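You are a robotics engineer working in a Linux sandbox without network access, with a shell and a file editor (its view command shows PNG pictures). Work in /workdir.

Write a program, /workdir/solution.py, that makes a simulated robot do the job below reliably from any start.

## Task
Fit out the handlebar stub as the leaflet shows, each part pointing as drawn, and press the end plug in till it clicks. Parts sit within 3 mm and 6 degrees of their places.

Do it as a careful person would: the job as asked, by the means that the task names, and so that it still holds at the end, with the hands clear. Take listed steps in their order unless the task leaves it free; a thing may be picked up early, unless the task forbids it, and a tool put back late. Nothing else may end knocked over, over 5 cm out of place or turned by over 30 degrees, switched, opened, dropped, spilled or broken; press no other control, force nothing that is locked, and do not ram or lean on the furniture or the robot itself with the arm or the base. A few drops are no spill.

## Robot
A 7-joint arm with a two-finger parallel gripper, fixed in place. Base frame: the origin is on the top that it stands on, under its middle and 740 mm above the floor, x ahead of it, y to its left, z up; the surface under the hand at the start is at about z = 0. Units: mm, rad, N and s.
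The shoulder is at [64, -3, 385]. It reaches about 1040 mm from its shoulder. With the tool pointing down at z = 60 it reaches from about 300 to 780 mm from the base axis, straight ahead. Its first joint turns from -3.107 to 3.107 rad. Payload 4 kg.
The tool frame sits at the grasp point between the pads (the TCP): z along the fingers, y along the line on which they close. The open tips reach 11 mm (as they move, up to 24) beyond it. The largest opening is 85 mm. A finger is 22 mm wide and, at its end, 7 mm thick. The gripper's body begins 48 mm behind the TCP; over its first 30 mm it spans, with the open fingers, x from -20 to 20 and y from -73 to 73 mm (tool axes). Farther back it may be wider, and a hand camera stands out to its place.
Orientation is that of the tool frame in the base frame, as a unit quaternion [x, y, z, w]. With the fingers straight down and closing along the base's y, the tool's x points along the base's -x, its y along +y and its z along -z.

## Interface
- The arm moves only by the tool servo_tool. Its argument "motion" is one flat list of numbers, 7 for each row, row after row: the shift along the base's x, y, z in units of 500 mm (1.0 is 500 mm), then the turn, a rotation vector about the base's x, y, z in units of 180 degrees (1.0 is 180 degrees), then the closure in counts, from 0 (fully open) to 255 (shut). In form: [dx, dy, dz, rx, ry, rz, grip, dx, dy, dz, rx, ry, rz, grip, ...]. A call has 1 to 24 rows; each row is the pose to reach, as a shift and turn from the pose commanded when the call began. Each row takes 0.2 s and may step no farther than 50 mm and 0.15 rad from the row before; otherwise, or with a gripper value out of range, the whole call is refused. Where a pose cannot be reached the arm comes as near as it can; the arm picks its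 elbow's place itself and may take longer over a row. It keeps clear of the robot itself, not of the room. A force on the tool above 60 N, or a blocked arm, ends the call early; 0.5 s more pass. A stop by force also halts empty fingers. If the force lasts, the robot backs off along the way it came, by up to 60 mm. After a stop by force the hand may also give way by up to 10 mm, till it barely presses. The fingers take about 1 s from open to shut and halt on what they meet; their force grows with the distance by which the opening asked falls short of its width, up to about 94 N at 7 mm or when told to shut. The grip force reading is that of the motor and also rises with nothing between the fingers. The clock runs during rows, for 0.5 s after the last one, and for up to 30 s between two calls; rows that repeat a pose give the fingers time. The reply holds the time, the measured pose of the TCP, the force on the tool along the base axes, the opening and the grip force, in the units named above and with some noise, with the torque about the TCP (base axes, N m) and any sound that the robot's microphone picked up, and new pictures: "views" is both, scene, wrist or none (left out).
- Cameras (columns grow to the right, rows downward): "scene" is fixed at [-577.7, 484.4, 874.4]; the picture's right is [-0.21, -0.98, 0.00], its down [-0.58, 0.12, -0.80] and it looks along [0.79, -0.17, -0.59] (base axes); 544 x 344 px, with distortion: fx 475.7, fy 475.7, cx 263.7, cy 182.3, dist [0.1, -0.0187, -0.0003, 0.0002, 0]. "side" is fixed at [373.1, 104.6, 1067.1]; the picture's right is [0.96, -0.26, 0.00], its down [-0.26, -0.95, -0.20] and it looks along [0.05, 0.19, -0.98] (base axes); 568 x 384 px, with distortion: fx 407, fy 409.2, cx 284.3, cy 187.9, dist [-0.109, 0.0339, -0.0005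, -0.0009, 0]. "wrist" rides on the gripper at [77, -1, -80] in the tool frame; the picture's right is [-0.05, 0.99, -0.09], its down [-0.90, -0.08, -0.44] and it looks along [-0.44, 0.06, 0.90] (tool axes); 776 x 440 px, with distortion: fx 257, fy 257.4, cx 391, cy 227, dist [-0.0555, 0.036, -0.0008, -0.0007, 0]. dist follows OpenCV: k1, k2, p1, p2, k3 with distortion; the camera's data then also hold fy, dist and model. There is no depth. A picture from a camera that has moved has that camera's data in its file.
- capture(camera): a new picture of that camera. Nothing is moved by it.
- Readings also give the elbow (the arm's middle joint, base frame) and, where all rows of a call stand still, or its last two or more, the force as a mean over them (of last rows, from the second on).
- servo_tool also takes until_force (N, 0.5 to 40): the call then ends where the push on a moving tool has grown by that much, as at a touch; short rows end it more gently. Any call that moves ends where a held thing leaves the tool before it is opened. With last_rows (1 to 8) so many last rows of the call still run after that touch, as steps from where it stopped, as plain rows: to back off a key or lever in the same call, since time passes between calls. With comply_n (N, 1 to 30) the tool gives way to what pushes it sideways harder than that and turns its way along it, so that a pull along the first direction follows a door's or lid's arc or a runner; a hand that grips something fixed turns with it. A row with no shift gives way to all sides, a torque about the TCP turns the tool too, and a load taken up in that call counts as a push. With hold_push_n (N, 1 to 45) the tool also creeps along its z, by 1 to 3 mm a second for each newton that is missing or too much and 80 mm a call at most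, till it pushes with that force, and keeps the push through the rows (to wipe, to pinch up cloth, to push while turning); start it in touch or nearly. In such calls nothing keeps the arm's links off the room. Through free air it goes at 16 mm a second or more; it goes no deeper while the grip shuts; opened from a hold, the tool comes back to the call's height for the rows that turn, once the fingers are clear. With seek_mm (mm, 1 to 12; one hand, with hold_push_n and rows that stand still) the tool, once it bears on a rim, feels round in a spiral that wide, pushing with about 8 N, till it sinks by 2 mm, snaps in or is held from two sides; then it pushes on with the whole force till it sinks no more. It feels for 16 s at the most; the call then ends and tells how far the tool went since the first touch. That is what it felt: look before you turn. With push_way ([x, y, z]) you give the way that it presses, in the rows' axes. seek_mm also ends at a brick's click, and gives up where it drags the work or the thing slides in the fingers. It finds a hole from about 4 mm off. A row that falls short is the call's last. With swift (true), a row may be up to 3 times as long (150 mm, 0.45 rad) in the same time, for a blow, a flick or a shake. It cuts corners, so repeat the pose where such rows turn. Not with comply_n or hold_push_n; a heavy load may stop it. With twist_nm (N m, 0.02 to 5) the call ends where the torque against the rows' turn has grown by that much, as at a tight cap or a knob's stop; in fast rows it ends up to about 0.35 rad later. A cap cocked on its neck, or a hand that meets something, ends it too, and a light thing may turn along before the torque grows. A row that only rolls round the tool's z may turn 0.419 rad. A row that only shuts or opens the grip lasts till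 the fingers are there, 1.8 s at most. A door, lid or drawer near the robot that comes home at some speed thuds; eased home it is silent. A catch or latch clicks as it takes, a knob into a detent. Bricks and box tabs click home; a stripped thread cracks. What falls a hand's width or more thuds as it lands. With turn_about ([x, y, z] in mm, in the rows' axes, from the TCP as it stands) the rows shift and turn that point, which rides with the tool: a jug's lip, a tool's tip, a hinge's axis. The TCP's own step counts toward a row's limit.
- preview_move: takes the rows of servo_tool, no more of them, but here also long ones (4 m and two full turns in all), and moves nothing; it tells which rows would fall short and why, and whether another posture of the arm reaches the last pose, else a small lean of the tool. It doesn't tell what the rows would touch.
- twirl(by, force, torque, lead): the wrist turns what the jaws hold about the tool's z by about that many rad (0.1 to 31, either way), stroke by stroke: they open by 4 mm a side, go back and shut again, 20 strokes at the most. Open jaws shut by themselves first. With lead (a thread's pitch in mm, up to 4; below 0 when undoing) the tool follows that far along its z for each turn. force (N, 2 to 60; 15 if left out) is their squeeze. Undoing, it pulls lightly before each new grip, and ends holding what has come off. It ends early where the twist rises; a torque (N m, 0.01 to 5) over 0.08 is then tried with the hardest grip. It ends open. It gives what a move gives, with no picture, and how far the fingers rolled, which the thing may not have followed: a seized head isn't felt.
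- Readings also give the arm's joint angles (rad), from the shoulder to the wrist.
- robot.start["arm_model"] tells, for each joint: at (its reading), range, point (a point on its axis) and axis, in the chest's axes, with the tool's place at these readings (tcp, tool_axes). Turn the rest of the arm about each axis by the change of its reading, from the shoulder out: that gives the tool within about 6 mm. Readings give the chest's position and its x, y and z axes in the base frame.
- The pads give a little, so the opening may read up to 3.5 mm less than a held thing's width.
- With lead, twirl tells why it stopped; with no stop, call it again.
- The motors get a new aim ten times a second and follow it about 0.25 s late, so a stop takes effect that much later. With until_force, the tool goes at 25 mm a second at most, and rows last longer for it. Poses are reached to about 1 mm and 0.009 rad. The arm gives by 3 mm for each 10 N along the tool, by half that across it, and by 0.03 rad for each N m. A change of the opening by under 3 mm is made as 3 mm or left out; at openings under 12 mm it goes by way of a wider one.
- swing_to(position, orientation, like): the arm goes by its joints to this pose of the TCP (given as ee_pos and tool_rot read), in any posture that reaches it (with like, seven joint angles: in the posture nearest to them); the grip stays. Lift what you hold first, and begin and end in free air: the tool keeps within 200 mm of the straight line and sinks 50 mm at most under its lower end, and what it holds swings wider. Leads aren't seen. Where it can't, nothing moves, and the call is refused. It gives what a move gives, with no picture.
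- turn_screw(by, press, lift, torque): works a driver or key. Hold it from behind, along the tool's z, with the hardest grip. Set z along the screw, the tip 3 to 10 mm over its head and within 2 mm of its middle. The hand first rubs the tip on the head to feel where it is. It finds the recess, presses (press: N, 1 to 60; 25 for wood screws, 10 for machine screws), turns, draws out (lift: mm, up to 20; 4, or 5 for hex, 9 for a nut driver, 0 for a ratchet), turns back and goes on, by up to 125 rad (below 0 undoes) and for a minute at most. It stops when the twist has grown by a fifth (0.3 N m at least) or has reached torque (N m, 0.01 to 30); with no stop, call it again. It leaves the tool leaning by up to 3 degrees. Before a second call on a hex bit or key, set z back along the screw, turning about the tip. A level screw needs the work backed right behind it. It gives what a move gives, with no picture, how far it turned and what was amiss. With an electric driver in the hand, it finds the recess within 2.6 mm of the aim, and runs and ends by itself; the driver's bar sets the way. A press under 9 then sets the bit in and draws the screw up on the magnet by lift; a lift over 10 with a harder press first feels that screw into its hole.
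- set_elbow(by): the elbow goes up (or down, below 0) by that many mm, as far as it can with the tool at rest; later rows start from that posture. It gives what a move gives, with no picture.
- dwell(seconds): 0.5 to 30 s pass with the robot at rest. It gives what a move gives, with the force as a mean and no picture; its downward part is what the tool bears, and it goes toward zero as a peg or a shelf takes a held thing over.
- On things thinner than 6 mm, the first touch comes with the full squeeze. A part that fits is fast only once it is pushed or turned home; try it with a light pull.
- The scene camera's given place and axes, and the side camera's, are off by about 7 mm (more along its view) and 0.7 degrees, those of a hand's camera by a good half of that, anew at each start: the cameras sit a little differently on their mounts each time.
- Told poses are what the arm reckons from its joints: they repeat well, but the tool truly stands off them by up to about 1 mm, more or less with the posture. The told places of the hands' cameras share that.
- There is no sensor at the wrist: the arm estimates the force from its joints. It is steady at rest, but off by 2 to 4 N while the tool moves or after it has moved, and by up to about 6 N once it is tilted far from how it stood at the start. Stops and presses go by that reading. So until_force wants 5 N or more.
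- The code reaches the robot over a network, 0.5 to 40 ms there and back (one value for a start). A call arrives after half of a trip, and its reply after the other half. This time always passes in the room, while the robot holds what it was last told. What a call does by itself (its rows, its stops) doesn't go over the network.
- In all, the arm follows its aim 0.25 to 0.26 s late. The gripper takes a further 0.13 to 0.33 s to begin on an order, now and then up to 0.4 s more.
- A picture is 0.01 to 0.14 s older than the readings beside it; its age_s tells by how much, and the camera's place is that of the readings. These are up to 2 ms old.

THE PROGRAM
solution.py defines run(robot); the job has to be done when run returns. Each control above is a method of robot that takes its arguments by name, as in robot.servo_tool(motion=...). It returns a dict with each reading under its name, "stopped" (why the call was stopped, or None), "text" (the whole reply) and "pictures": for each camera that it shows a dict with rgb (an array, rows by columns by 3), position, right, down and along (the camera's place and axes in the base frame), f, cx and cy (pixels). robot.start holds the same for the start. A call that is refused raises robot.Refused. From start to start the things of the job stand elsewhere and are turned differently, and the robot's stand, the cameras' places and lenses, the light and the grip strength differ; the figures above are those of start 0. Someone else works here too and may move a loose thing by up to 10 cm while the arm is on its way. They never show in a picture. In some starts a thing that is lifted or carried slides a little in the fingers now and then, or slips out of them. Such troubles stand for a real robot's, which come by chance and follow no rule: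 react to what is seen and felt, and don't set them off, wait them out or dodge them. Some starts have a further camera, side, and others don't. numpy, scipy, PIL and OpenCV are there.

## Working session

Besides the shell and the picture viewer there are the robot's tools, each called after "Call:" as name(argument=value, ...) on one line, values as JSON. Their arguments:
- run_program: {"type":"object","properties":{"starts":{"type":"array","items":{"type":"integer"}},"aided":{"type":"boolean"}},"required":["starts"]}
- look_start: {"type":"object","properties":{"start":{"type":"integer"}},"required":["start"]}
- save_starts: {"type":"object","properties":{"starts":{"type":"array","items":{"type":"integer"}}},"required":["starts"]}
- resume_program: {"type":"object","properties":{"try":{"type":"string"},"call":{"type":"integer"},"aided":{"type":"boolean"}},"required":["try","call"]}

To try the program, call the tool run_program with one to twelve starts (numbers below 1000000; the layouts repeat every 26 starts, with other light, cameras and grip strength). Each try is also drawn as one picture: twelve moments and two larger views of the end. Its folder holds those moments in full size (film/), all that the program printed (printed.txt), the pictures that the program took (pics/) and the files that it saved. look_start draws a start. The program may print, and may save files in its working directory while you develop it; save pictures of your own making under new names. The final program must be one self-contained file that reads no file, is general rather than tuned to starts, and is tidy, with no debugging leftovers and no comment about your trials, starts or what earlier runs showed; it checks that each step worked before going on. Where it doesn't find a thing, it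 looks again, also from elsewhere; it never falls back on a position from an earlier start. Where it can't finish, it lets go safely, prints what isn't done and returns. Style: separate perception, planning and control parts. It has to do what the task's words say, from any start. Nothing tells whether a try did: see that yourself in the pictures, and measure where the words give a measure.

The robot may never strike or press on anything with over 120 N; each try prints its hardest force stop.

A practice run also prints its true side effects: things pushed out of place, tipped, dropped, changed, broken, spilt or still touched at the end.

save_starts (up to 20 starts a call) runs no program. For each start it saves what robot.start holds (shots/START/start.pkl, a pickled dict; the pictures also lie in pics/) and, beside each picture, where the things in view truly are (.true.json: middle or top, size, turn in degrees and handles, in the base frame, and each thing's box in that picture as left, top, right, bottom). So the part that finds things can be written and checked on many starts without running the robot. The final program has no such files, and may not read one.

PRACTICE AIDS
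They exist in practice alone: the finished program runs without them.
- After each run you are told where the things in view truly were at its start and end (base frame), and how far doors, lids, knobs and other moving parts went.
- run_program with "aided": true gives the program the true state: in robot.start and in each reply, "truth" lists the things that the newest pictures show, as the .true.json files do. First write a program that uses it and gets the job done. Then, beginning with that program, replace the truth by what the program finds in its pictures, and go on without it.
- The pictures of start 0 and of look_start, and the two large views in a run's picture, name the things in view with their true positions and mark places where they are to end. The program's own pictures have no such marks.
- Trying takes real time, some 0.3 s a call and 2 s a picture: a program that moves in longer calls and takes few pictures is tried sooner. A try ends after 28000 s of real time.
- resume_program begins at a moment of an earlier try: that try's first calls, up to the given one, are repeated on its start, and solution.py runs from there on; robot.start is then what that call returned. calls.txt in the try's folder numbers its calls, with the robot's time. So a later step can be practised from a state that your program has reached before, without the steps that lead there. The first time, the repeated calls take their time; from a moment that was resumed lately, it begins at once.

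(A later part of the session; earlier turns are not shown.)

```bash
cd /workdir && ls . src dev && wc -l src/* && cat build.sh && cat src/a_geometry.py src/b_models.py
```

```text
.:
build.sh
dev
pics
runs
shots
solution.py
src
start0
v

dev:
cal.pkl
cal28.pkl
cal28b.pkl
d.py
dims.py
ed.py
exp1.py
final.py
leaf.py
lg.sh
lib0.py
m1.py
m2.py
measure.py
pics.py
rp.py
sh
shots.py
sol.py
t1.py
t10.py
t11.py
t12.py
t13.py
t14.py
t15.py
t16.py
t2.py
t3.py
t4.py
t5.py
t6.py
t7.py
t8.py
t9.py
u.py

src:
a_geometry.py
b_models.py
c_vision.py
d_find.py
e_relief.py
f_scene.py
h_plan.py
m_control.py
p_job.py
z_debug.py
  398 src/a_geometry.py
  204 src/b_models.py
  231 src/c_vision.py
  141 src/d_find.py
   46 src/e_relief.py
  127 src/f_scene.py
  386 src/h_plan.py
  114 src/m_control.py
  243 src/p_job.py
   59 src/z_debug.py
 1949 total
#!/bin/bash
cd /workdir; cat src/[a-z]_*.py > dev/sol.py; cat src/[a-y]_*.py > dev/final.py
if [ "$1" = final ]; then cp dev/final.py solution.py; else cp dev/sol.py solution.py; fi
"""Fits out the handlebar stub: shifter, brake lever, bell, lock ring, grip,
lock ring, bar end and end plug, each pointing as the leaflet draws it.

Sections: geometry, models, perception, planning, control, the job.
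Lengths are in mm and angles in rad, in the robot's base frame.
"""
from dataclasses import dataclass, replace
from functools import cached_property, lru_cache

import cv2
import numpy as np
from scipy import ndimage
from scipy.spatial.transform import Rotation

# =============================================================================
# Geometry
# =============================================================================

X, Y, Z = np.eye(3)
DEG = np.pi / 180


def unit(v):
    v = np.asarray(v, float)
    return v / np.maximum(np.linalg.norm(v, axis=-1, keepdims=True), 1e-12)


def wrap(angle):
    return (angle + np.pi) % (2 * np.pi) - np.pi


def turn(vector):
    """Rotation matrix of a rotation vector."""
    return cv2.Rodrigues(np.asarray(vector, float))[0]


def turn_vector(matrix):
    return Rotation.from_matrix(matrix).as_rotvec()


def turn_onto(a, b):
    """The shortest rotation that takes direction a to direction b."""
    axis = np.cross(a, b)
    angle = np.arctan2(np.linalg.norm(axis), np.dot(a, b))
    if np.linalg.norm(axis) < 1e-9:
        axis = np.cross(a, X if abs(a[0]) < 0.7 else Y)
    return turn(unit(axis) * angle)


def angle_between(a, b):
    return np.arccos(np.clip(unit(a) @ unit(b), -1, 1))


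def bearing(v):
    return np.arctan2(v[1], v[0])


def heading(angle):
    return np.array([np.cos(angle), np.sin(angle), 0.0])


def lattice(*axes):
    """All combinations of the given coordinates, as an array of points."""
    return np.stack(np.meshgrid(*axes, indexing="ij"), -1)


class Pose:
    """A rigid placement: rotation R and position p."""

    def __init__(self, R=None, p=(0, 0, 0)):
        self.R = np.eye(3) if R is None else np.asarray(R, float)
        self.p = np.asarray(p, float)

    def __matmul__(self, other):
        return Pose(self.R @ other.R, self.R @ other.p + self.p)

    def __call__(self, points):
        return np.asarray(points) @ self.R.T + self.p

    def local(self, points):
        return (np.asarray(points) - self.p) @ self.R

    def inverse(self):
        return Pose(self.R.T, -self.p @ self.R)

    def shifted(self, by):
        return Pose(self.R, self.p + by)

    def turned(self, rotation, about):
        return Pose(rotation @ self.R, rotation @ (self.p - about) + about)

    def gap(self, other):
        """Shift and rotation vector that lead from this pose to the other."""
        return other.p - self.p, turn_vector(other.R @ self.R.T)

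    def distance(self, other, lever):
        """How far apart the poses are, with a turn counted at the end of a lever."""
        return np.linalg.norm(self.gap(other), axis=1) @ (1, lever)

    def toward(self, other, share):
        shift, spin = self.gap(other)
        return Pose(turn(spin * share) @ self.R, self.p + shift * share)


def slab_span(start, step, low, high):
    """Range of t in which start + t * step lies between low and high."""
    step = np.where(np.abs(step) < 1e-9, 1e-9, step)
    a, b = (low - start) / step, (high - start) / step
    return np.minimum(a, b), np.maximum(a, b)


def ball_span(start, step, radius):
    """Range of t in which start + t * step lies within radius of the origin."""
    a = np.maximum((step * step).sum(-1), 1e-12)
    middle = -(start * step).sum(-1) / a
    square = middle ** 2 - ((start * start).sum(-1) - radius ** 2) / a
    half = np.sqrt(np.maximum(square, 0))
    return middle - half, middle + half


def ball_round(points):
    centre = (points.min(0) + points.max(0)) / 2
    return centre, np.linalg.norm(points - centre, axis=1).max()


def passes_near(points, eye, centre, radius):
    """Whether the line from the eye through each point comes so near to the centre."""
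    rays, aim = points - eye, centre - eye
    return (rays @ aim) ** 2 > (aim @ aim - radius ** 2) * np.einsum("ij,ij->i", rays, rays)


def line_samples(a, b, pitch):
    """Points along a line, each with the line's direction."""
    a, b = np.asarray(a, float), np.asarray(b, float)
    count = max(1, round(np.linalg.norm(b - a) / pitch))
    shares = (np.arange(count)[:, None] + 0.5) / count
    return np.hstack([a + shares * (b - a), np.tile(unit(b - a), (count, 1))])


def circle_samples(radius, height, pitch):
    """Points of a circle round z, each with the circle's direction there."""
    angles = np.linspace(0, 2 * np.pi, max(8, round(2 * np.pi * radius / pitch)), False)
    c, s, zero = np.cos(angles), np.sin(angles), 0 * angles
    return np.stack([radius * c, radius * s, zero + height, -s, c, zero], 1)


def corner_distance(excess):
    """Signed distance from a solid, given the excess over each of its bounds."""
    outside = np.sqrt(sum(np.maximum(e, 0) ** 2 for e in excess))
    return outside + np.minimum(np.maximum.reduce(excess), 0)


class Solid:
    """A simple solid. The kinds below work in the solid's own frame."""

    frame = Pose()

    def distance(self, points):
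        return self.own_distance(self.frame.local(points))

    def hides(self, points, eye, swell):
        """Whether the solid, swollen by so much, lies between each point and the eye."""
        centre, radius = self.ball
        hidden = passes_near(points, eye, centre, radius + 2 * abs(swell))
        if hidden.any():
            start = self.frame.local(points[hidden])
            spans = self.own_spans(start, self.frame.local(eye) - start, swell)
            hidden[hidden] = np.any([np.maximum(a, 0) < np.minimum(b, 1) for a, b in spans], 0)
        return hidden

    def edges(self, eye, pitch):
        """Points and directions of the edges and the outline, seen from the eye."""
        samples = np.vstack(self.own_edges(self.frame.local(eye), pitch))
        return self.frame(samples[:, :3]), samples[:, 3:] @ self.frame.R.T

    @cached_property
    def corners(self):
        """Points whose convex hull is that of the solid."""
        return self.frame(self.own_corners())

    @cached_property
    def ball(self):
        return ball_round(self.corners)


class Box(Solid):
    def __init__(self, colour, xs, ys, zs, frame=Pose()):
        bounds = np.array([xs, ys, zs], float)
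        self.colour = colour
        self.half = np.abs(bounds[:, 1] - bounds[:, 0]) / 2
        self.frame = frame @ Pose(p=bounds.mean(1))

    def own_corners(self):
        return lattice(*[(-h, h) for h in self.half]).reshape(-1, 3)

    def own_distance(self, q):
        return corner_distance([np.abs(q[..., i]) - self.half[i] for i in range(3)])

    def own_spans(self, start, step, swell):
        a, b = slab_span(start, step, -self.half - swell, self.half + swell)
        return [(a.max(-1), b.min(-1))]

    def own_edges(self, eye, pitch):
        return [self.wire_frame(pitch)]

    @lru_cache(256)
    def wire_frame(self, pitch):
        c = self.own_corners()
        return np.vstack([line_samples(c[i], c[i | bit], pitch)
                          for i in range(8) for bit in (1, 2, 4) if not i & bit])


class Rod(Solid):
    """A cylinder from a to b, hollow if it has a bore. Rims are its sharp ends."""

    def __init__(self, colour, a, b, radius, bore=0.0, rims=(0, 1)):
        along = np.subtract(b, a, dtype=float)
        self.colour, self.radius, self.bore, self.rims = colour, radius, bore, rims
        self.length = np.linalg.norm(along)
        self.frame = Pose(turn_onto(Z, unit(along)), a)

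    def own_corners(self):
        return np.vstack([circle_samples(self.radius, z, self.radius * np.pi / 12)
                          for z in (0, self.length)])[:, :3]

    def own_distance(self, q):
        r = np.hypot(q[..., 0], q[..., 1])
        across = np.maximum(r - self.radius, self.bore - r) if self.bore else r - self.radius
        return corner_distance([across, np.abs(q[..., 2] - self.length / 2) - self.length / 2])

    def own_spans(self, start, step, swell):
        a, b = slab_span(start[:, 2], step[:, 2], -swell, self.length + swell)
        c, d = ball_span(start[:, :2], step[:, :2], self.radius + swell)
        a, b = np.maximum(a, c), np.minimum(b, d)
        if not self.bore:
            return [(a, b)]
        c, d = ball_span(start[:, :2], step[:, :2], self.bore - swell)
        return [(a, np.minimum(b, c)), (np.maximum(a, d), b)]

    def own_edges(self, eye, pitch):
        found = [circle_samples(r, end * self.length, pitch)
                 for end in self.rims for r in (self.radius, self.bore) if r]
        spread = np.arccos(self.radius / max(np.hypot(eye[0], eye[1]), self.radius))
        for side in (-spread, spread):
            foot = self.radius * heading(bearing(eye) + side)
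            found.append(line_samples(foot, foot + self.length * Z, pitch))
        return found


class Dome(Solid):
    """Half of a ball that caps a rod at a, stretched so that it ends at b."""

    def __init__(self, colour, a, b, radius):
        along = np.subtract(b, a, dtype=float)
        self.colour, self.radius = colour, radius
        self.axes = np.array([radius, radius, np.linalg.norm(along)])
        self.frame = Pose(turn_onto(Z, unit(along)), a)

    def own_corners(self):
        return np.vstack([circle_samples(np.cos(a), np.sin(a), np.pi / 12)
                          for a in np.linspace(0, 1.5, 7)])[:, :3] * self.axes

    def own_distance(self, q):
        round_side = (np.linalg.norm(q / self.axes, axis=-1) - 1) * self.axes.min()
        return np.maximum(round_side, -q[..., 2])

    def own_spans(self, start, step, swell):
        a, b = slab_span(start[:, 2], step[:, 2], -swell, self.axes[2] + swell)
        c, d = ball_span(start / self.axes, step / self.axes, 1 + swell / self.radius)
        return [(np.maximum(a, c), np.minimum(b, d))]

    def own_edges(self, eye, pitch):
        eye = eye / self.axes
        near = min(1 / np.linalg.norm(eye), 0.99)
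        limb = circle_samples(np.sqrt(1 - near ** 2), near, pitch / self.radius)
        limb = (limb.reshape(-1, 3) @ turn_onto(Z, unit(eye)).T * self.axes).reshape(-1, 6)
        return [limb[limb[:, 2] > 0]]


class Shape:
    """A union of solids, with the outlines of any marks printed on it."""

    def __init__(self, *solids, marks=()):
        self.solids, self.marks = solids, marks

    def distance(self, points):
        return np.minimum.reduce([s.distance(points) for s in self.solids])

    def hides(self, points, eye, swell):
        return np.any([s.hides(points, eye, swell) for s in self.solids], 0)

    def edges(self, eye, pitch):
        """The edges that the shape itself leaves in sight of the eye."""
        found = [s.edges(eye, pitch) for s in self.solids]
        for mark in self.marks:
            found += [np.hsplit(line_samples(a, b, pitch), 2)
                      for a, b in zip(mark, mark[1:] + mark[:1])]
        points, directions = (np.vstack(column) for column in zip(*found))
        seen = ~self.hides(points, eye, -0.25)
        return points[seen], directions[seen]

    @cached_property
    def corners(self):
        return np.vstack([s.corners for s in self.solids])

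    def grid(self, pitch, margin):
        low, high = self.corners.min(0) - margin, self.corners.max(0) + margin
        counts = np.ceil((high - low) / pitch).astype(int) + 1
        return lattice(*map(np.linspace, low, high, counts))

    @cached_property
    def distance_table(self):
        points = self.grid(np.prod(np.ptp(self.corners, axis=0) + 60) ** (1 / 3) / 50, 30)
        return points[0, 0, 0], points[-1, -1, -1], np.float32(self.distance(points))

    def gap(self, points):
        """The distance of the nearest of many points, as far as it is under 30 mm."""
        low, high, table = self.distance_table
        points = points[np.all((points > low) & (points < high), 1)]
        index = (points - low) / (high - low) * (np.array(table.shape) - 1)
        return ndimage.map_coordinates(table, index.T, order=1).min(initial=30)

    @cached_property
    def filling(self):
        """Evenly spread points inside."""
        points = self.grid(1.5, -0.75)
        return points[self.distance(points) < 0]

    @cached_property
    def middle(self):
        return self.filling.mean(0)

    def normals(self, points):
        return unit(np.stack([self.distance(points + 0.05 * e) - self.distance(points - 0.05 * e)
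                              for e in (X, Y, Z)], 1))

    @lru_cache(256)
    def skin(self, pitch):
        """Points on the surface, about a pitch apart."""
        points = self.grid(pitch, pitch / 4)
        depth = self.distance(points)
        shell = (depth > -0.3 * pitch) & (depth < 0.7 * pitch)
        return points[shell] - depth[shell, None] * self.normals(points[shell])

    @cached_property
    def paint(self):
        """For each colour, points and normals of the surface that has it."""
        points = self.skin(3.5)
        nearest = np.argmin([s.distance(points) for s in self.solids], 0)
        colours = np.array([self.solids[i].colour for i in nearest], object)
        for mark in np.float32(self.marks):
            colours[[abs(z - mark[0, 2]) < 1 and cv2.pointPolygonTest(mark[:, :2].copy(), (x, y), False) > 0
                     for x, y, z in points]] = "white"
        return {c: (points[colours == c], self.normals(points[colours == c]))
                for c in sorted(set(colours))}


@dataclass(frozen=True, eq=False)
class Body:
    """A shape at a place and in a size."""

    shape: Shape
    pose: Pose
    scale: float = 1.0

    def at(self, pose):
        return replace(self, pose=pose)

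    def point(self, own):
        return self.pose(np.asarray(own) * self.scale)

    def own(self, points):
        return self.pose.local(points) / self.scale

    def distance(self, points):
        return self.shape.distance(self.own(points)) * self.scale

    def hides(self, points, eye):
        return self.shape.hides(self.own(points), self.own(eye), 0.8)

    def distance_moved(self, other):
        return np.linalg.norm(self.corners - other.corners, axis=1).max()

    @cached_property
    def skin(self):
        return self.point(self.shape.skin(4 if np.ptp(self.shape.corners) < 300 else 12))

    @property
    def middle(self):
        return self.point(self.shape.middle)

    @property
    def corners(self):
        return self.point(self.shape.corners)

    @property
    def axis(self):
        return self.pose.R[:, 2]


# =============================================================================
# Models of the parts, the stub and the hand
# =============================================================================

BORE = 11.45
TUBE_RADIUS = 11.1
TUBE_TOP = 206.5
COLLAR_TOP = 22.0

# Logarithms of red over green and blue over green against white paper, and of the
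# brightness against the top: the usual values, then their spreads.
COLOURS = {
    "teal": ((-0.15, 0.0, -0.3), (0.07, 0.08, 0.35)),
    "steel": ((0.02, 0.0, 0.0), (0.07, 0.1, 0.6)),
    "grey": ((-0.01, 0.02, -0.27), (0.05, 0.08, 0.3)),
    "white": ((-0.01, -0.01, 0.35), (0.05, 0.07, 0.25)),
    "black": ((0.06, -0.04, -1.3), (0.12, 0.18, 0.45)),
    "yellow": ((0.13, -0.85, 0.12), (0.1, 0.3, 0.3)),
    "brass": ((0.26, -0.75, -0.3), (0.13, 0.3, 0.45)),
    "orange": ((0.52, -0.6, -0.1), (0.18, 0.35, 0.4)),
    "blue": ((-0.25, 0.68, -0.2), (0.25, 0.26, 0.5)),
}


def sleeve(colour, radius, height):
    """A bored round body, as its chamfered edges show it."""
    return Rod(colour, (0, 0, 0.4), (0, 0, height - 0.4), radius, BORE)


def mark(height, *corners):
    return [(x, y, height) for x, y in corners]


STUB = Shape(
    Box("teal", (-44.8, 44.8), (-34.8, 34.8), (0.3, 7.5)),
    Rod("teal", (0, 0, 7.5), (0, 0, COLLAR_TOP - 0.5), 17),
    Rod("steel", (0, 0, COLLAR_TOP), (0, 0, 186), TUBE_RADIUS, rims=(0,)),
    Rod("steel", (0, 0, 185), (0, 0, TUBE_TOP), TUBE_RADIUS, 8.9, rims=(1,)),
    marks=[mark(8, (21.6, -5.1), (31, -5.1), (31, -12.3), (44.5, 0), (31, 12.3),
                (31, 5.1), (21.6, 5.1))])
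TUBE_END = Shape(Rod("steel", (0, 0, 170), (0, 0, TUBE_TOP), TUBE_RADIUS, 8.9, rims=(1,)))


@dataclass(frozen=True)
class Pinch:
    """A place for the pads on an upright part. Their lowest corner goes a depth below
    the centre. Yaws are the sides on which the hand's camera may be, and lean is the
    best lean toward that side (degrees)."""

    centre: tuple
    width: float
    depth: float
    yaws: tuple = tuple(range(0, 360, 15))
    lean: float = 0
    cost: float = 0.0


@dataclass(frozen=True, eq=False)
class Kind:
    """A kind of part. Its frame has z along the bore and, once it is fitted as the
    leaflet draws it, x along the arrow on the stub's foot. A round one is the same at
    any turn about z, a reversible one when turned over about x. Fallen lists the
    directions that may point up when it lies on another face."""

    name: str
    height: float
    shape: Shape
    pinches: tuple
    fallen: tuple
    round: bool = False
    reversible: bool = False
    soft: bool = False

    @property
    def rests(self):
        """The turns in which it can lie on a level top, the upright one first."""
        return [turn_onto(unit(up), Z) for up in (Z, *self.fallen)]


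BLADE = [(50.1, 0, 14.5), (45.2, 0, 35.4), (46.1, 0, 60.1), (53.1, 0, 90.6), (60.1, 0, 102.6)]

SHIFTER = Kind(
    "gear shifter", 14,
    Shape(sleeve("grey", 15.6, 14),
          Box("grey", (-48.6, -14.6), (-15.1, 15.1), (0.8, 13.5)),
          Box("yellow", (-71.4, -48.6), (-11.7, -5.2), (2.9, 13.1)),
          marks=[mark(14, (-44.4, -6.1), (-22, -6.1), (-22, 6.1), (-44.4, 6.1))]),
    pinches=(Pinch((-34, 0, 7), 31, 5.5, (180,)), Pinch((-30, 0, 7), 31, 5.5, (0,)),
             Pinch((0, 0, 7), 31.2, 5.5, (-20, 0, 20), cost=0.5)),
    fallen=(-Z, Y, -Y))
LEVER = Kind(
    "brake lever", 16,
    Shape(sleeve("steel", 15.7, 16),
          Box("steel", (-22.7, -15), (-5.6, 5.6), (2.4, 13.4)),
          Box("steel", (15, 58), (-6.4, 6.4), (0.8, 15.2)),
          *[Rod("black", a, b, 5, rims=()) for a, b in zip(BLADE[:3], BLADE[1:4])],
          Rod("black", BLADE[3], BLADE[4], 5, rims=(1,))),
    pinches=(Pinch((53, 0, 90), 10, 12, (180,), lean=-10),
             Pinch((53, 0, 90), 10, 12, (0,), cost=0.8)),
    fallen=((-0.16, 1, 0), (-0.16, -1, 0)))
BELL = Kind(
    "bell", 12,
    Shape(sleeve("black", 15, 12),
          Box("black", (-5.8, 5.8), (-22.1, -14), (0.6, 4)),
          Box("black", (-5.8, 5.8), (-22.1, -19), (4, 25.4)),
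          Rod("brass", (0, -22.1, 21.4), (0, -27.8, 21.4), 17.6, rims=(0,)),
          Dome("brass", (0, -27.3, 21.4), (0, -40.8, 21.4), 17.6)),
    pinches=(Pinch((0, 0, 6), 30, 4.5, tuple(range(45, 136, 15))),
             Pinch((0, -25, 21.4), 35.2, 10, (90, 270), cost=0.8)),
    fallen=((0, 0.41, 0.91), (0, -0.59, -0.81), (1, -0.1, 0), (-1, -0.1, 0)))
RING = Kind(
    "lock ring", 10, Shape(sleeve("orange", 16, 10)),
    pinches=(Pinch((0, 0, 5), 32, 3.5),), fallen=(X,), round=True, reversible=True)
GRIP = Kind(
    "rubber grip", 96, Shape(sleeve("black", 15.5, 96)),
    pinches=(Pinch((0, 0, 82), 31.6, 12),), fallen=(X,), round=True, reversible=True, soft=True)
BAR_END = Kind(
    "bar end", 24,
    Shape(sleeve("blue", 16.5, 24),
          Box("blue", (-23, -15.5), (-5.7, 5.7), (6.2, 17.8)),
          Rod("blue", (13, 0, 12), (114.1, 0, 12), 11.1, rims=(1,))),
    pinches=(Pinch((0, 0, 12), 33, 9, (160, 180, 200)),
             Pinch((0, 0, 12), 33, 9, (-20, 0, 20), cost=0.3),
             Pinch((40, 0, 12), 22.2, 9, (0, 180), cost=0.6)),
    fallen=((-0.05, 1, 0),), reversible=True)
PLUG = Kind(
    "end plug", 9,
    Shape(Rod("white", (0, 0, 0.3), (0, 0, 7.8), 14),
          Rod("white", (0, 0, -14), (0, 0, 0.3), 8.3, rims=(0,))),
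    pinches=(Pinch((0, 0, 4), 28, 5),), fallen=(-Z, (0.93, 0, 0.37), X), round=True)

LEAFLET_ORDER = (SHIFTER, LEVER, BELL, RING, GRIP, RING, BAR_END, PLUG)

ROBOT_STAND = Body(Shape(Box("black", (-130, 135), (-145, 230), (0, 115)),
                         Rod("black", (-55, 170, 100), (-55, 170, 700), 45),
                         Rod("white", (60, 0, 100), (60, 0, 440), 75)), Pose())

OPENINGS, COUNTS = (0, 13.1, 31.9, 52.1, 69.5, 85.2), (255, 215, 160, 100, 50, 0)
PAD_WIDTH, PAD_LENGTH = 22, 37.5
OPEN_PAD_EDGES = np.vstack([
    line_samples(*np.multiply(line, (1, side, 1)), pitch) for side in (-1, 1) for *line, pitch in [
        ((-11, 42.6, -22), (-11, 42.6, 6), 1), ((-6, 42.6, 11), (6, 42.6, 11), 1),
        ((9.6, 44, 9.6), (9.6, 48.5, 9.6), 0.3), ((11, 44, -26.5), (11, 49, -26.5), 0.5),
        ((9, 42.6, -26.5), (-9, 42.6, -26.5), 2)]])


def finger_reach(opening):
    """How far the finger tips stand beyond the TCP: they swing on links."""
    return 24 - 57.15 + np.sqrt(57.15 ** 2 - (opening / 2 - 6.2) ** 2)


def link(a, b, width, thickness):
    """A bar of a finger's linkage between two (y, z) places of the tool frame."""
    a, b = np.array([0, *a]), np.array([0, *b])
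    slant = turn(X * np.arctan2(a[1] - b[1], b[2] - a[2]))
    return Box("black", (-width / 2, width / 2), (-thickness / 2, thickness / 2),
               (-4, np.linalg.norm(b - a) + 4), Pose(slant, a))


def finger_solids(opening):
    tip, y = finger_reach(opening), opening / 2
    knee = np.interp(opening, (13, 85), (56, 63)), np.interp(opening, (13, 85), (-63, -84))
    solids = []
    for side in (-1, 1):
        solids += [
            Box("black", (-11, 11), (side * y, side * (y + 7)), (tip - PAD_LENGTH, tip)),
            Box("black", (-7.5, 7.5), (side * (y + 6), side * (y + 13)), (tip - 42, tip - 4.5)),
            link((side * (y + 7.5), tip - 45), (side * (y + 24), tip - 48), 27, 13),
            link((side * (y + 7), tip - 45), (side * 12.7, -76), 37, 12),
            link((side * (y + 25), tip - 48), (side * knee[0], knee[1]), 39, 12),
            link((side * 30, -84), (side * knee[0], knee[1]), 20, 20)]
    return solids


PALM = (Box("black", (-16, 16), (-24, 24), (-70, -48)),
        Box("black", (-18, 18), (-42, 42), (-100, -66)),
        Rod("black", (0, 0, -97), (0, 0, -250), 39))


def hand_in_sight(tool, opening):
    """What the hand's camera sees of the hand."""
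    return Body(Shape(*finger_solids(opening), *PALM), tool)


class Hand:
    """The gripper with its camera, whose pose is given, in the tool frame."""

    def __init__(self, camera):
        self.wrist = Shape(*PALM,
                           Rod("white", (0, 0, -245), (0, 0, -350), 52),
                           Box("black", (-55, -33), (-18, 18), (-116, -79)),
                           Box("white", (30, 77), (-47, 47), (-162, -136)),
                           Box("black", (-13, 13), (-13, 13), (-27, -1), camera),
                           Rod("black", (35, 0, -117), camera((0, 0, -18)), 7))

    @lru_cache(64)
    def pieces(self, opening):
        """Pads, links and wrist, each with the distance that it keeps from things."""
        fingers = finger_solids(opening)
        pads = fingers[0], fingers[len(fingers) // 2]
        return ((Shape(*pads), 1), (Shape(*[s for s in fingers if s not in pads]), 3),
                (self.wrist, 6))
```

```bash
cd /workdir && cat src/c_vision.py src/d_find.py
```

```text
# =============================================================================
# Perception: pictures, and fitting shapes to their edges
# =============================================================================

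def sample(image, pixels):
    """The image's values at an array of (column, row) positions."""
    flat_list = np.ascontiguousarray(pixels, np.float32).reshape(-1, 2)
    count = len(flat_list)
    padded = np.zeros((count // 1024 + 1, 1024, 2), np.float32)
    padded.reshape(-1, 2)[:count] = flat_list
    values = cv2.remap(image, padded, None, cv2.INTER_LINEAR, borderMode=cv2.BORDER_REPLICATE)
    return values.reshape(-1, *image.shape[2:])[:count].reshape(pixels.shape[:-1] + image.shape[2:])


class Mount:
    """How far a camera truly sits from its told place, along and round its own axes."""

    def __init__(self):
        self.error = np.zeros(6)

    @property
    def pose(self):
        return Pose(turn(self.error[3:]), self.error[:3])


class View:
    """A picture with its camera's data, and the hand as it stood in it."""

    def __init__(self, picture, mount, hand=None):
        self.rgb = np.ascontiguousarray(picture["rgb"], np.uint8)
        axes = np.transpose([picture["right"], picture["down"], picture["along"]])
        self.told = Pose(Rotation.from_matrix(axes).as_matrix(), picture["position"])
        self.focus = np.array([picture["f"], picture.get("fy", picture["f"])])
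        self.centre = np.array([picture["cx"], picture["cy"]])
        self.lens = np.array(picture.get("dist", np.zeros(5)), float)
        self.mount, self.hand = mount, hand

    @property
    def pose(self):
        return self.told @ self.mount.pose

    def project(self, points):
        q = self.pose.local(points)
        depth = np.maximum(q[..., 2], 1.0)
        x, y = q[..., 0] / depth, q[..., 1] / depth
        k1, k2, p1, p2, k3 = self.lens
        r = np.minimum(x * x + y * y, 8.0)
        gain = np.maximum(1 + r * (k1 + r * (k2 + r * k3)), 0.7)
        skew = np.where(r < 8.0, 2 * (p1 * y + p2 * x), 0)
        bent = np.stack([x * (gain + skew) + p2 * r, y * (gain + skew) + p1 * r], -1)
        return bent * self.focus + self.centre

    def contains(self, pixels, margin=2):
        rows, columns = self.rgb.shape[:2]
        return ((pixels[..., 0] > margin) & (pixels[..., 0] < columns - 1 - margin)
                & (pixels[..., 1] > margin) & (pixels[..., 1] < rows - 1 - margin))

    def shows(self, points, screens=()):
        """Which points lie in the picture, hidden by neither the hand nor a screen."""
        seen = self.contains(self.project(points), 4)
        for screen in [self.hand, *screens]:
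            seen[seen] = ~screen.hides(points[seen], self.pose.p)
        return seen

    def mask(self, bodies):
        """The pixels that the hand and the bodies cover."""
        covered = np.zeros(self.rgb.shape[:2], np.uint8)
        for body in [self.hand, *bodies]:
            for solid in body.shape.solids:
                corners = np.clip(self.project(body.point(solid.corners)), -9000, 9000)
                cv2.fillConvexPoly(covered, cv2.convexHull(np.int32(corners)), 1)
        return cv2.dilate(covered, np.ones((5, 5)), borderValue=1) > 0

    @cached_property
    def tone(self):
        return cv2.GaussianBlur(self.rgb.astype(np.float32), (0, 0), 0.6)

    @cached_property
    def grain(self):
        """The usual change of tone from pixel to pixel where there is no edge."""
        return float(np.median(np.linalg.norm(np.diff(self.tone[::4], axis=1), axis=2)))


@dataclass
class Outline:
    """The edges of a body that one view shows, to be matched with the picture."""

    view: View
    points: np.ndarray
    directions: np.ndarray

    def trace(self, body):
        """The edge points in the room and the picture, their normals and weights."""
        world = body.point(self.points)
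        pixels = self.view.project(world)
        along = self.view.project(body.point(self.points + 0.1 * self.directions)) - pixels
        weights = np.minimum(np.linalg.norm(along, axis=1) * 10, 1)
        return world, pixels, unit(along)[:, ::-1] * (1, -1), weights

    def edges_near(self, pixels, normals, reach):
        """Offsets along the normals, and how surely the picture has an edge at each."""
        steps = np.arange(-np.ceil(reach) - 1, np.ceil(reach) + 1.1, 0.5)
        line = pixels[:, None] + steps[:, None] * normals[:, None]
        aside = normals[:, None, ::-1] * (1, -1)
        left, middle, right = (sample(self.view.tone, line + k * aside) for k in (-1, 0, 1))
        mean = (left + middle + right) / 3
        across = np.linalg.norm(mean[:, 2:] - mean[:, :-2], axis=2)
        along = np.linalg.norm(right - left, axis=2)[:, 2:-2] / 2
        before, here, after = across[:, :-2], across[:, 1:-1], across[:, 2:]
        peak = (here > before) & (here >= after)
        fine = 0.25 * (after - before) / np.maximum(2 * here - before - after, 1e-9)
        floor = 1.8 * self.view.grain + 0.5 + 0.03 * mean[:, 2:-2].mean(2)
        sure = (here ** 2 / (here ** 2 + 2 * along ** 2 + floor ** 2)) ** 2
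        return steps[2:-2] + fine * peak, sure * peak

    def match(self, body, blur):
        """Points, their pull in px per mm of shift, the offsets found and weights."""
        world, pixels, normals, weights = self.trace(body)
        pull = np.stack([((self.view.project(world + 0.1 * e) - pixels) * normals).sum(1)
                         for e in (X, Y, Z)], 1) * 10
        offsets, sure = self.edges_near(pixels, normals, 2.5 * blur)
        votes = sure * np.exp(-0.5 * (offsets / blur) ** 2)
        total = votes.sum(1) + 1e-9
        return world, pull, (votes * offsets).sum(1) / total, weights * total / (total + 0.2)

    def support(self, body):
        """How much of the outline lies on edges of the picture, and how much there is."""
        _, pixels, normals, weights = self.trace(body)
        offsets, sure = self.edges_near(pixels, normals, 2.5)
        return (sure * np.exp(-0.5 * offsets ** 2)).max(1) @ weights, weights.sum()


def outlines_of(body, views, screens):
    found = []
    for view in views:
        pixel = np.linalg.norm(body.middle - view.pose.p) / view.focus[0]
        points, directions = body.shape.edges(body.own(view.pose.p), 1.5 if pixel < 0.9 else 2.5)
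        seen = view.shows(body.point(points), screens)
        if seen.sum() > 12:
            found.append(Outline(view, points[seen], directions[seen]))
    return found


def pad_outline(view):
    return Outline(view, *np.hsplit(OPEN_PAD_EDGES, 2))


def support(body, views, screens=()):
    """The share of the body's outline that the pictures bear out."""
    sums = np.sum([(0, 5)] + [o.support(body) for o in outlines_of(body, views, screens)], 0)
    return sums[0] / sums[1]


class LeastSquares:
    """Weighted equations for unknowns that are expected within a leeway of some values."""

    def __init__(self, leeway, expected):
        self.normal = np.diag(2 / np.maximum(leeway, 1e-6) ** 2)
        self.slope = self.normal @ expected

    def add(self, effect, offsets, weights, unknowns=np.arange(6)):
        self.normal[np.ix_(unknowns, unknowns)] += effect.T @ (effect * weights[:, None])
        self.slope[unknowns] += effect.T @ (offsets * weights)

    def solve(self):
        return np.linalg.solve(self.normal, self.slope)


def refine(body, views, leeway, blurs, screens=(), frame=None):
    """Moves the body onto the edges in the pictures. The leeway tells how far it may
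    be off along and round the axes of the frame, the blurs (px) how far edges attract."""
    frame = frame or Pose(p=body.middle)
    first, change = body.pose, np.zeros(6)
    for blur in blurs:
        outlines = outlines_of(body, views, screens)
        for _ in range(3):
            equations = LeastSquares(leeway, -change)
            for outline in outlines:
                world, pull, *found = outline.match(body, blur)
                twist = np.cross(world - frame(change[:3]), pull)
                equations.add(np.hstack([pull @ frame.R, twist @ frame.R]), *found)
            change += equations.solve()
            shift, spin = change.reshape(2, 3) @ frame.R.T
            body = body.at(first.turned(turn(spin), frame.p).shifted(shift))
    return body


def camera_effect(view, world, pull):
    """How matched points move in the picture as the camera shifts and turns on its mount."""
    return np.hstack([-pull @ view.pose.R, np.cross(view.pose.p - world, pull) @ view.pose.R])


def calibrate(bodies, views, blurs):
    """Fits the camera's mount to the open fingers and to bodies that stand on one top,
    and with it the bodies' places and their common size."""
    mount, count = views[0].mount, 3 * len(bodies) + 8
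    leeway = np.array([10, 10, 0.2] * len(bodies) + [10, 0.1, 4, 4, 5] + [0.3 * DEG] * 3)
    for blur in blurs:
        outlines = [outlines_of(b, views, [o for o in bodies if o is not b]) for b in bodies]
        for _ in range(3):
            equations = LeastSquares(leeway, np.r_[np.zeros(count - 6), -mount.error])
            for view in views:
                world, pull, *found = pad_outline(view).match(view.hand, blur)
                equations.add(camera_effect(view, world, pull), *found, np.r_[-6:0])
            for i, body in enumerate(bodies):
                for outline in outlines[i]:
                    world, pull, *found = outline.match(body, blur)
                    lever = world - body.pose.p
                    effect = np.column_stack([
                        pull[:, :2], np.cross(lever, pull)[:, 2], pull[:, 2], (lever * pull).sum(1),
                        camera_effect(outline.view, world, pull)])
                    equations.add(effect, *found, np.r_[3 * i:3 * i + 3, -8:0])
            step = equations.solve()
            rise, growth = step[-8:-6]
            bodies = [Body(b.shape, Pose(turn(Z * yaw) @ b.pose.R, b.pose.p + (x, y, rise)),
                           b.scale * (1 + growth))
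                      for b, (x, y, yaw) in zip(bodies, step[:-8].reshape(-1, 3))]
            mount.error += step[-6:]
    return bodies


def calibrate_on_fingers(views):
    """A first fit of the camera's mount, which may be far off along its view."""
    mount, tries = views[0].mount, []
    for along in (-15, 0, 15):
        mount.error = np.array([0, 0, along, 0, 0, 0], float)
        calibrate([], views, (9, 6, 4, 2.5, 1.5, 1))
        tries.append((sum(pad_outline(v).support(v.hand)[0] for v in views), mount.error))
    mount.error = max(tries, key=lambda result: result[0])[1]


# =============================================================================
# Perception: finding things by their colours
# =============================================================================

def spot_stub_feet(views):
    """Places where a teal plate stands out from a warmer top, the likeliest first."""
    pitch = 6.0
    span = np.arange(-840, 841, pitch)
    places = lattice(span, span, [3.0])[:, :, 0]
    offsets = lattice(*[np.arange(-15, 16) * pitch] * 2)
    radius = np.linalg.norm(offsets, axis=2)
    sector = np.floor(np.arctan2(offsets[..., 1], offsets[..., 0]) / (np.pi / 3)) % 6
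    masks = [radius < 38] + [(radius > 64) & (radius < 90) & (sector == k) for k in range(6)]
    total, count = 0, 0.3
    for view in views:
        pixels = view.project(places)
        red, green, blue = np.moveaxis(np.log(sample(view.tone, pixels) + 8), 2, 0)
        teal = np.clip(green - red - 2 * np.maximum(blue - green - 0.2, 0), -0.3, 0.4)
        means = [cv2.filter2D(teal, -1, (m / m.sum()).astype(np.float32)) for m in masks]
        seen = view.contains(pixels, 8)
        total += seen * np.tanh(np.maximum(means[0] - np.sort(means[1:], 0)[-2], 0) / 0.2)
        count += seen
    score = total / count * (np.abs(np.linalg.norm(places, axis=2) - 540) < 280)
    peaks = (score == ndimage.maximum_filter(score, 25)) & (score > 0.12)
    return places[peaks][np.argsort(-score[peaks])]


def tints(tone):
    logs = np.log(tone + 8)
    return np.stack([logs[..., 0] - logs[..., 1], logs[..., 2] - logs[..., 1], logs.max(-1)], -1)


class Palette:
    """How the hand's camera sees the top and white paper, and so all other colours."""

    def __init__(self, views, stub_foot):
        around = stub_foot + np.vstack([circle_samples(r, 0, 5)[:, :3] for r in (75, 100, 125)])
        self.top = np.median(np.vstack([tints(sample(v.tone, v.project(around[v.shows(around)])))
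                                        for v in views]), 0)
        others = np.vstack([tints(v.tone[::4, ::4]).reshape(-1, 3) for v in views])
        others = others[(np.linalg.norm((others - self.top)[:, :2], axis=1) > 0.1)
                        & (others[:, 2] < np.log(250))]
        self.white = np.median(others[others[:, 2] > np.percentile(others[:, 2], 75)], 0)

    @lru_cache(12)
    def read(self, view):
        """Each pixel's colour in the terms of COLOURS, and how surely it is the bare top."""
        colour = tints(view.tone)
        unlike = cv2.GaussianBlur(colour - self.top, (0, 0), 0.8)[..., :2] / np.float32((0.07, 0.1))
        bare = 1 / (1 + (unlike ** 2).sum(2) ** 3)
        weight = bare * (colour[..., 2] > self.top[2] - 0.9)
        light, amount = (cv2.blur(cv2.blur(layer, (61, 61)), (61, 61))
                         for layer in (weight * colour[..., 2], weight))
        colour[..., :2] -= self.white[:2]
        colour[..., 2] = np.maximum(colour[..., 2] - (light + 0.01 * self.top[2]) / (amount + 0.01), -1.5)
        return colour, bare / (1 + ((colour[..., 2] + 0.13) / 0.45) ** 8)

    def bulk(self, view, width):
        """The pixels of things that are wider than this in every way."""
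        radius = width / 2 * view.focus[0] / max(view.pose.p[2], 100)
        covered = np.uint8(cv2.blur(self.read(view)[1], (9, 9)) < 0.7)
        depth = cv2.distanceTransform(covered, cv2.DIST_L2, 5)
        return cv2.distanceTransform(np.uint8(depth < radius), cv2.DIST_L2, 5) < radius + 2

    @lru_cache(40)
    def evidence(self, view, name):
        """Per pixel: 1 where it has the named colour, -1 where it is the bare top."""
        colour, bare = self.read(view)
        usual, spread = np.float32(COLOURS[name])
        likeness = np.minimum(2 * np.exp(-0.5 * (((colour - usual) / spread) ** 2).sum(2)), 1)
        return (1 - bare) * (1.3 * likeness - 0.3) - bare * (0.3 if name == "steel" else 1)


class Search:
    """Looks for one shape in some views, beside bodies that are known. If it stands
    alone on the top, bulky things are left out of the pictures."""

    def __init__(self, shape, scale, views, palette, known=(), alone=True):
        self.shape, self.scale, self.views, self.known = shape, scale, views, known
        width = np.ptp(shape.corners, axis=0).min() + 40
        self.open = [np.float32(~(view.mask(known) | (alone and palette.bulk(view, width))))
                     for view in views]
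        self.evidence = [{name: palette.evidence(view, name) * unmasked for name in shape.paint}
                         for view, unmasked in zip(views, self.open)]

    def seeds(self, places, allowed, count):
        """Those of a grid of places round which the shape's colours gather most."""
        seen = sum(sample(o, v.project(places)) for v, o in zip(self.views, self.open))
        pitch, score = places[1, 0, 0] - places[0, 0, 0], allowed * 1.0
        for name in self.shape.paint:
            total = sum(sample(e[name], v.project(places)) for v, e in zip(self.views, self.evidence))
            score *= 0.01 + ndimage.gaussian_filter(np.maximum(total / (seen + len(self.views) / 2), 0), 12 / pitch)
        peaks = (score == ndimage.maximum_filter(score, round(40 / pitch))) & allowed
        return places[peaks][np.argsort(-score[peaks])[:count]]

    def weigh(self, turns, middles):
        """The colours' evidence for each place of the middle and each turn, and its bound."""
        total, bound, centre = 0, 0, middles.mean(0)
        for view, evidence, unmasked in zip(self.views, self.evidence, self.open):
            shifts = np.float32(view.project(middles) - view.project(centre))
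            for name, (points, normals) in self.shape.paint.items():
                facing = np.maximum(unit(view.pose.p - centre) @ turns @ normals.T, 0)
                used = facing.max(0) > 0.15
                arms = (points[used] - self.shape.middle) * self.scale
                pixels = np.float32(view.project(centre + arms @ turns.transpose(0, 2, 1)))
                found = sample(evidence[name], pixels + shifts[:, None, None])
                total += np.einsum("ptk,tk->pt", found, np.float32(facing[:, used]))
                bound += (sample(unmasked, pixels) * facing[:, used]).sum(1)
        return total, bound

    def guesses(self, seeds, level, rests, yaws):
        """Bodies that lie on the top near the seeds, the best in colour first."""
        found = []
        for rest in rests:
            turns = np.array([turn(Z * yaw) @ rest for yaw in yaws])
            height = level + 0.3 + ((self.shape.middle - self.shape.corners) @ rest[2]).max() * self.scale
            for x, y, _ in seeds:
                span = np.arange(-24, 25, 4)
                middles = lattice(x + span, y + span, [height]).reshape(-1, 3)
                total, _ = self.weigh(turns, middles)
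                best = total.max(0)
                for k in np.flatnonzero(best >= ndimage.maximum_filter(best, 7, mode="wrap")):
                    origin = middles[total[:, k].argmax()] - turns[k] @ self.shape.middle * self.scale
                    found.append((best[k], Body(self.shape, Pose(turns[k], origin), self.scale)))
        found.sort(key=lambda guess: -guess[0])
        return [body for total, body in found if total > 0.5 * abs(found[0][0])]

    def colour_share(self, body):
        total, bound = self.weigh(body.pose.R[None], body.middle[None])
        return total.item() / (bound.item() + 3)

    def merit(self, body):
        """How well colours and edges bear the body out, from 0 to 1."""
        return np.sqrt(max(self.colour_share(body), 0) * support(body, self.views, self.known))

    def best(self, bodies, least):
        """The body of the highest merit, or None if that is too low."""
        merits = [self.merit(body) for body in bodies]
        return bodies[np.argmax(merits)] if max(merits, default=0) > least else None
```

```bash
cd /workdir && cat src/e_relief.py src/f_scene.py
```

```text
class Relief:
    """A height map round the stub. Room is free where the bare top was seen through it."""

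    PITCH, LAYER, SLOPE = 6, 10, 3

    def __init__(self, stub_foot):
        span = np.arange(-540, 541, self.PITCH)
        self.cells = lattice(span, span, np.arange(0, 300, self.LAYER)) + stub_foot
        self.places = self.cells[:, :, 0]
        self.free = np.zeros(self.cells.shape[:3], bool)
        self.nearby = np.linalg.norm(self.places - stub_foot, axis=2) < 430

    def carve(self, view, palette):
        bare = ndimage.binary_opening((palette.read(view)[1] > 0.5) & ~view.mask([]), iterations=2)
        patches = ndimage.label(bare)[0]
        bare &= np.bincount(patches.ravel())[patches] > 2500
        unknown = ~self.free[:, :, 0]
        self.free[unknown] |= sample(np.float32(bare), view.project(self.cells[unknown])) > 0.9

    def index(self, points):
        steps = np.rint((points[..., :2] - self.places[0, 0, :2]) / self.PITCH).astype(int)
        return tuple(np.moveaxis(np.clip(steps, 0, len(self.places) - 1), -1, 0))

    def depth_in(self, region):
        return ndimage.distance_transform_edt(region, self.PITCH)

    @property
    def top(self):
        """Where the top is, with the small things that stand on it."""
        return self.depth_in(self.depth_in(~self.free[:, :, 0]) < 75) > 75

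    def heights(self, bodies):
        """How high all but the given bodies may rise. Large things nearby slope away
        like the leaflet; farther off they may be walls."""
        clear = ndimage.minimum_filter1d(self.free, 5, origin=-2, mode="nearest")
        heights = np.where(clear.any(2), clear.argmax(2) * self.LAYER, 600.0) * ~self.free[:, :, 0]
        ramp = 12 + self.SLOPE * self.depth_in(~self.top)
        heights = np.where(~self.top & self.nearby, np.minimum(heights, ramp), heights)
        others = np.ones(heights.shape, bool)
        for body in bodies:
            others[self.index(body.skin)] = False
        heights[self.depth_in(others) < 13] = 0
        heights *= ndimage.binary_opening(heights > 0, np.ones((4, 4)))
        return np.where(heights > 0, heights + self.places[0, 0, 2], -np.inf)


# =============================================================================
# Perception: the scene
# =============================================================================

ALL_YAWS = np.arange(0, 360, 15) * DEG


def find_stub(views, near):
    """The stub as the hand's camera shows it round a place, or None."""
    calibrate_on_fingers(views)
    found = []
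    for foot in [near, *spot_stub_feet(views)[:4]]:
        if np.linalg.norm(foot - near) < 350 and any(v.shows(foot[None])[0] for v in views):
            search = Search(STUB, 1.0, views, Palette(views, foot))
            for guess in search.guesses([foot], 0, [np.eye(3)], ALL_YAWS)[:2]:
                stub = refine(guess, views, (10, 10, 5, 0, 0, 0.2), (5, 3, 2, 1.5))
                found.append((search.merit(stub), stub))
    merit, stub = max(found, key=lambda result: result[0], default=(0, None))
    return stub if merit > 0.25 else None


@dataclass(eq=False)
class Part:
    """One of the leaflet's parts. It has no body while its place isn't known."""

    kind: Kind
    body: Body = None
    fitted: bool = False


class Scene:
    """The stub, the parts and the room round them."""

    def __init__(self, stub, views):
        calibrate_on_fingers(views)
        self.palette = Palette(views, stub.pose.p)
        search = Search(STUB, 1.0, views[::2], self.palette)
        guesses = search.guesses([stub.middle], 0, [np.eye(3)], ALL_YAWS)
        self.stub, = calibrate((guesses or [stub])[:1], views, (5, 3, 2, 1.5, 1))
        self.relief = Relief(self.stub.pose.p)
        self.parts = [Part(kind) for kind in LEAFLET_ORDER]
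        self.lost_at = []
        self.find_missing(views)
        found = [p for p in self.parts if p.body and p.body.axis[2] > 0.999]
        self.stub, *bodies = calibrate([self.stub] + [p.body for p in found], views, (1.5, 1, 0.7))
        for part, body in zip(found, bodies):
            part.body = body

    @property
    def level(self):
        return self.stub.pose.p[2]

    @property
    def tube_top(self):
        return self.stub.point(TUBE_TOP * Z)

    @property
    def missing(self):
        return [part for part in self.parts if part.body is None]

    def bodies(self, but=None):
        return [self.stub] + [p.body for p in self.parts if p.body and p is not but]

    def seat(self, part):
        """The part's body as the leaflet draws it."""
        below = sum(p.kind.height for p in self.parts[:self.parts.index(part)])
        height = TUBE_TOP if part.kind is PLUG else COLLAR_TOP + below
        return Body(part.kind.shape, Pose(self.stub.pose.R, self.stub.point(height * Z)),
                    self.stub.scale)

    def search_for(self, part, views, alone=True):
        return Search(part.kind.shape, self.stub.scale, views, self.palette, self.bodies(part), alone)

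    def locate(self, part, views, allowed):
        """The part's body on the allowed stretch of the top, or None."""
        kind, search = part.kind, self.search_for(part, views)
        seeds = search.seeds(self.relief.places + 8 * Z, allowed, 6)

        def candidates(rests, yaws, leeway):
            return [refine(guess, views, leeway, (4, 2.5, 1.5, 1), search.known)
                    for guess in search.guesses(seeds, self.level, rests, yaws)[:3 + len(rests)]]

        upright = candidates(kind.rests[:1], [0] if kind.round else ALL_YAWS, (5, 5, 0, 0, 0, 0.2))
        return search.best(upright, 0.42) or search.best(
            upright + candidates(kind.rests[1:], ALL_YAWS, (5, 5, 0.3, 0.05, 0.05, 0.2)), 0.33)

    def find_missing(self, views):
        for view in views:
            self.relief.carve(view, self.palette)
        plainest_last = BAR_END, RING, GRIP, SHIFTER, BELL, PLUG, LEVER
        for part in sorted(self.missing, key=lambda p: plainest_last.index(p.kind)):
            part.body = self.locate(part, views, self.relief.top)

    def forget(self, part):
        self.lost_at.append(np.append(part.body.middle[:2], self.level))
        part.body, part.fitted = None, False

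    def watch(self, view):
        """Forgets the loose parts in whose place the view shows the bare top."""
        self.relief.carve(view, self.palette)
        for part in self.parts:
            if part.body and not part.fitted:
                inside = part.body.point(part.kind.shape.filling[::7])
                seen = view.shows(inside, self.bodies(part))
                bare = sample(self.palette.read(view)[1], view.project(inside[seen]))
                if seen.mean() > 0.5 and bare.mean() > 0.6:
                    self.forget(part)

    def sharpen(self, part, view, frame, leeway):
        """Fits a part anew. The leeway is how far it is off along and round the frame's
        axes unless something has moved it. Tells whether it was found."""
        search = self.search_for(part, [view], alone=False)
        still, moved = (refine(part.body, [view], np.multiply(leeway, gain), blurs, search.known, frame)
                        for gain, blurs in ((1, (2, 1.2, 0.8)), (10, (9, 6, 4, 2.5, 1.5, 1, 0.8))))
        gain = np.diff([support(b, [view], search.known) + search.colour_share(b) / 2 for b in (still, moved)])
        body = moved if gain > 0.06 else still
        found = support(body, [view], search.known) > 0.27
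        part.body = body if found else part.body
        return found

    def tube_offset(self, view):
        """How far the tube's end seems to stand off its place from the arm's posture."""
        end = replace(self.stub, shape=TUBE_END)
        seen = refine(end, [view], (0.3, 0.3, 0.3, 0, 0, 0), (2.5, 1.5, 1), self.bodies()[1:])
        return seen.pose.p - end.pose.p
```

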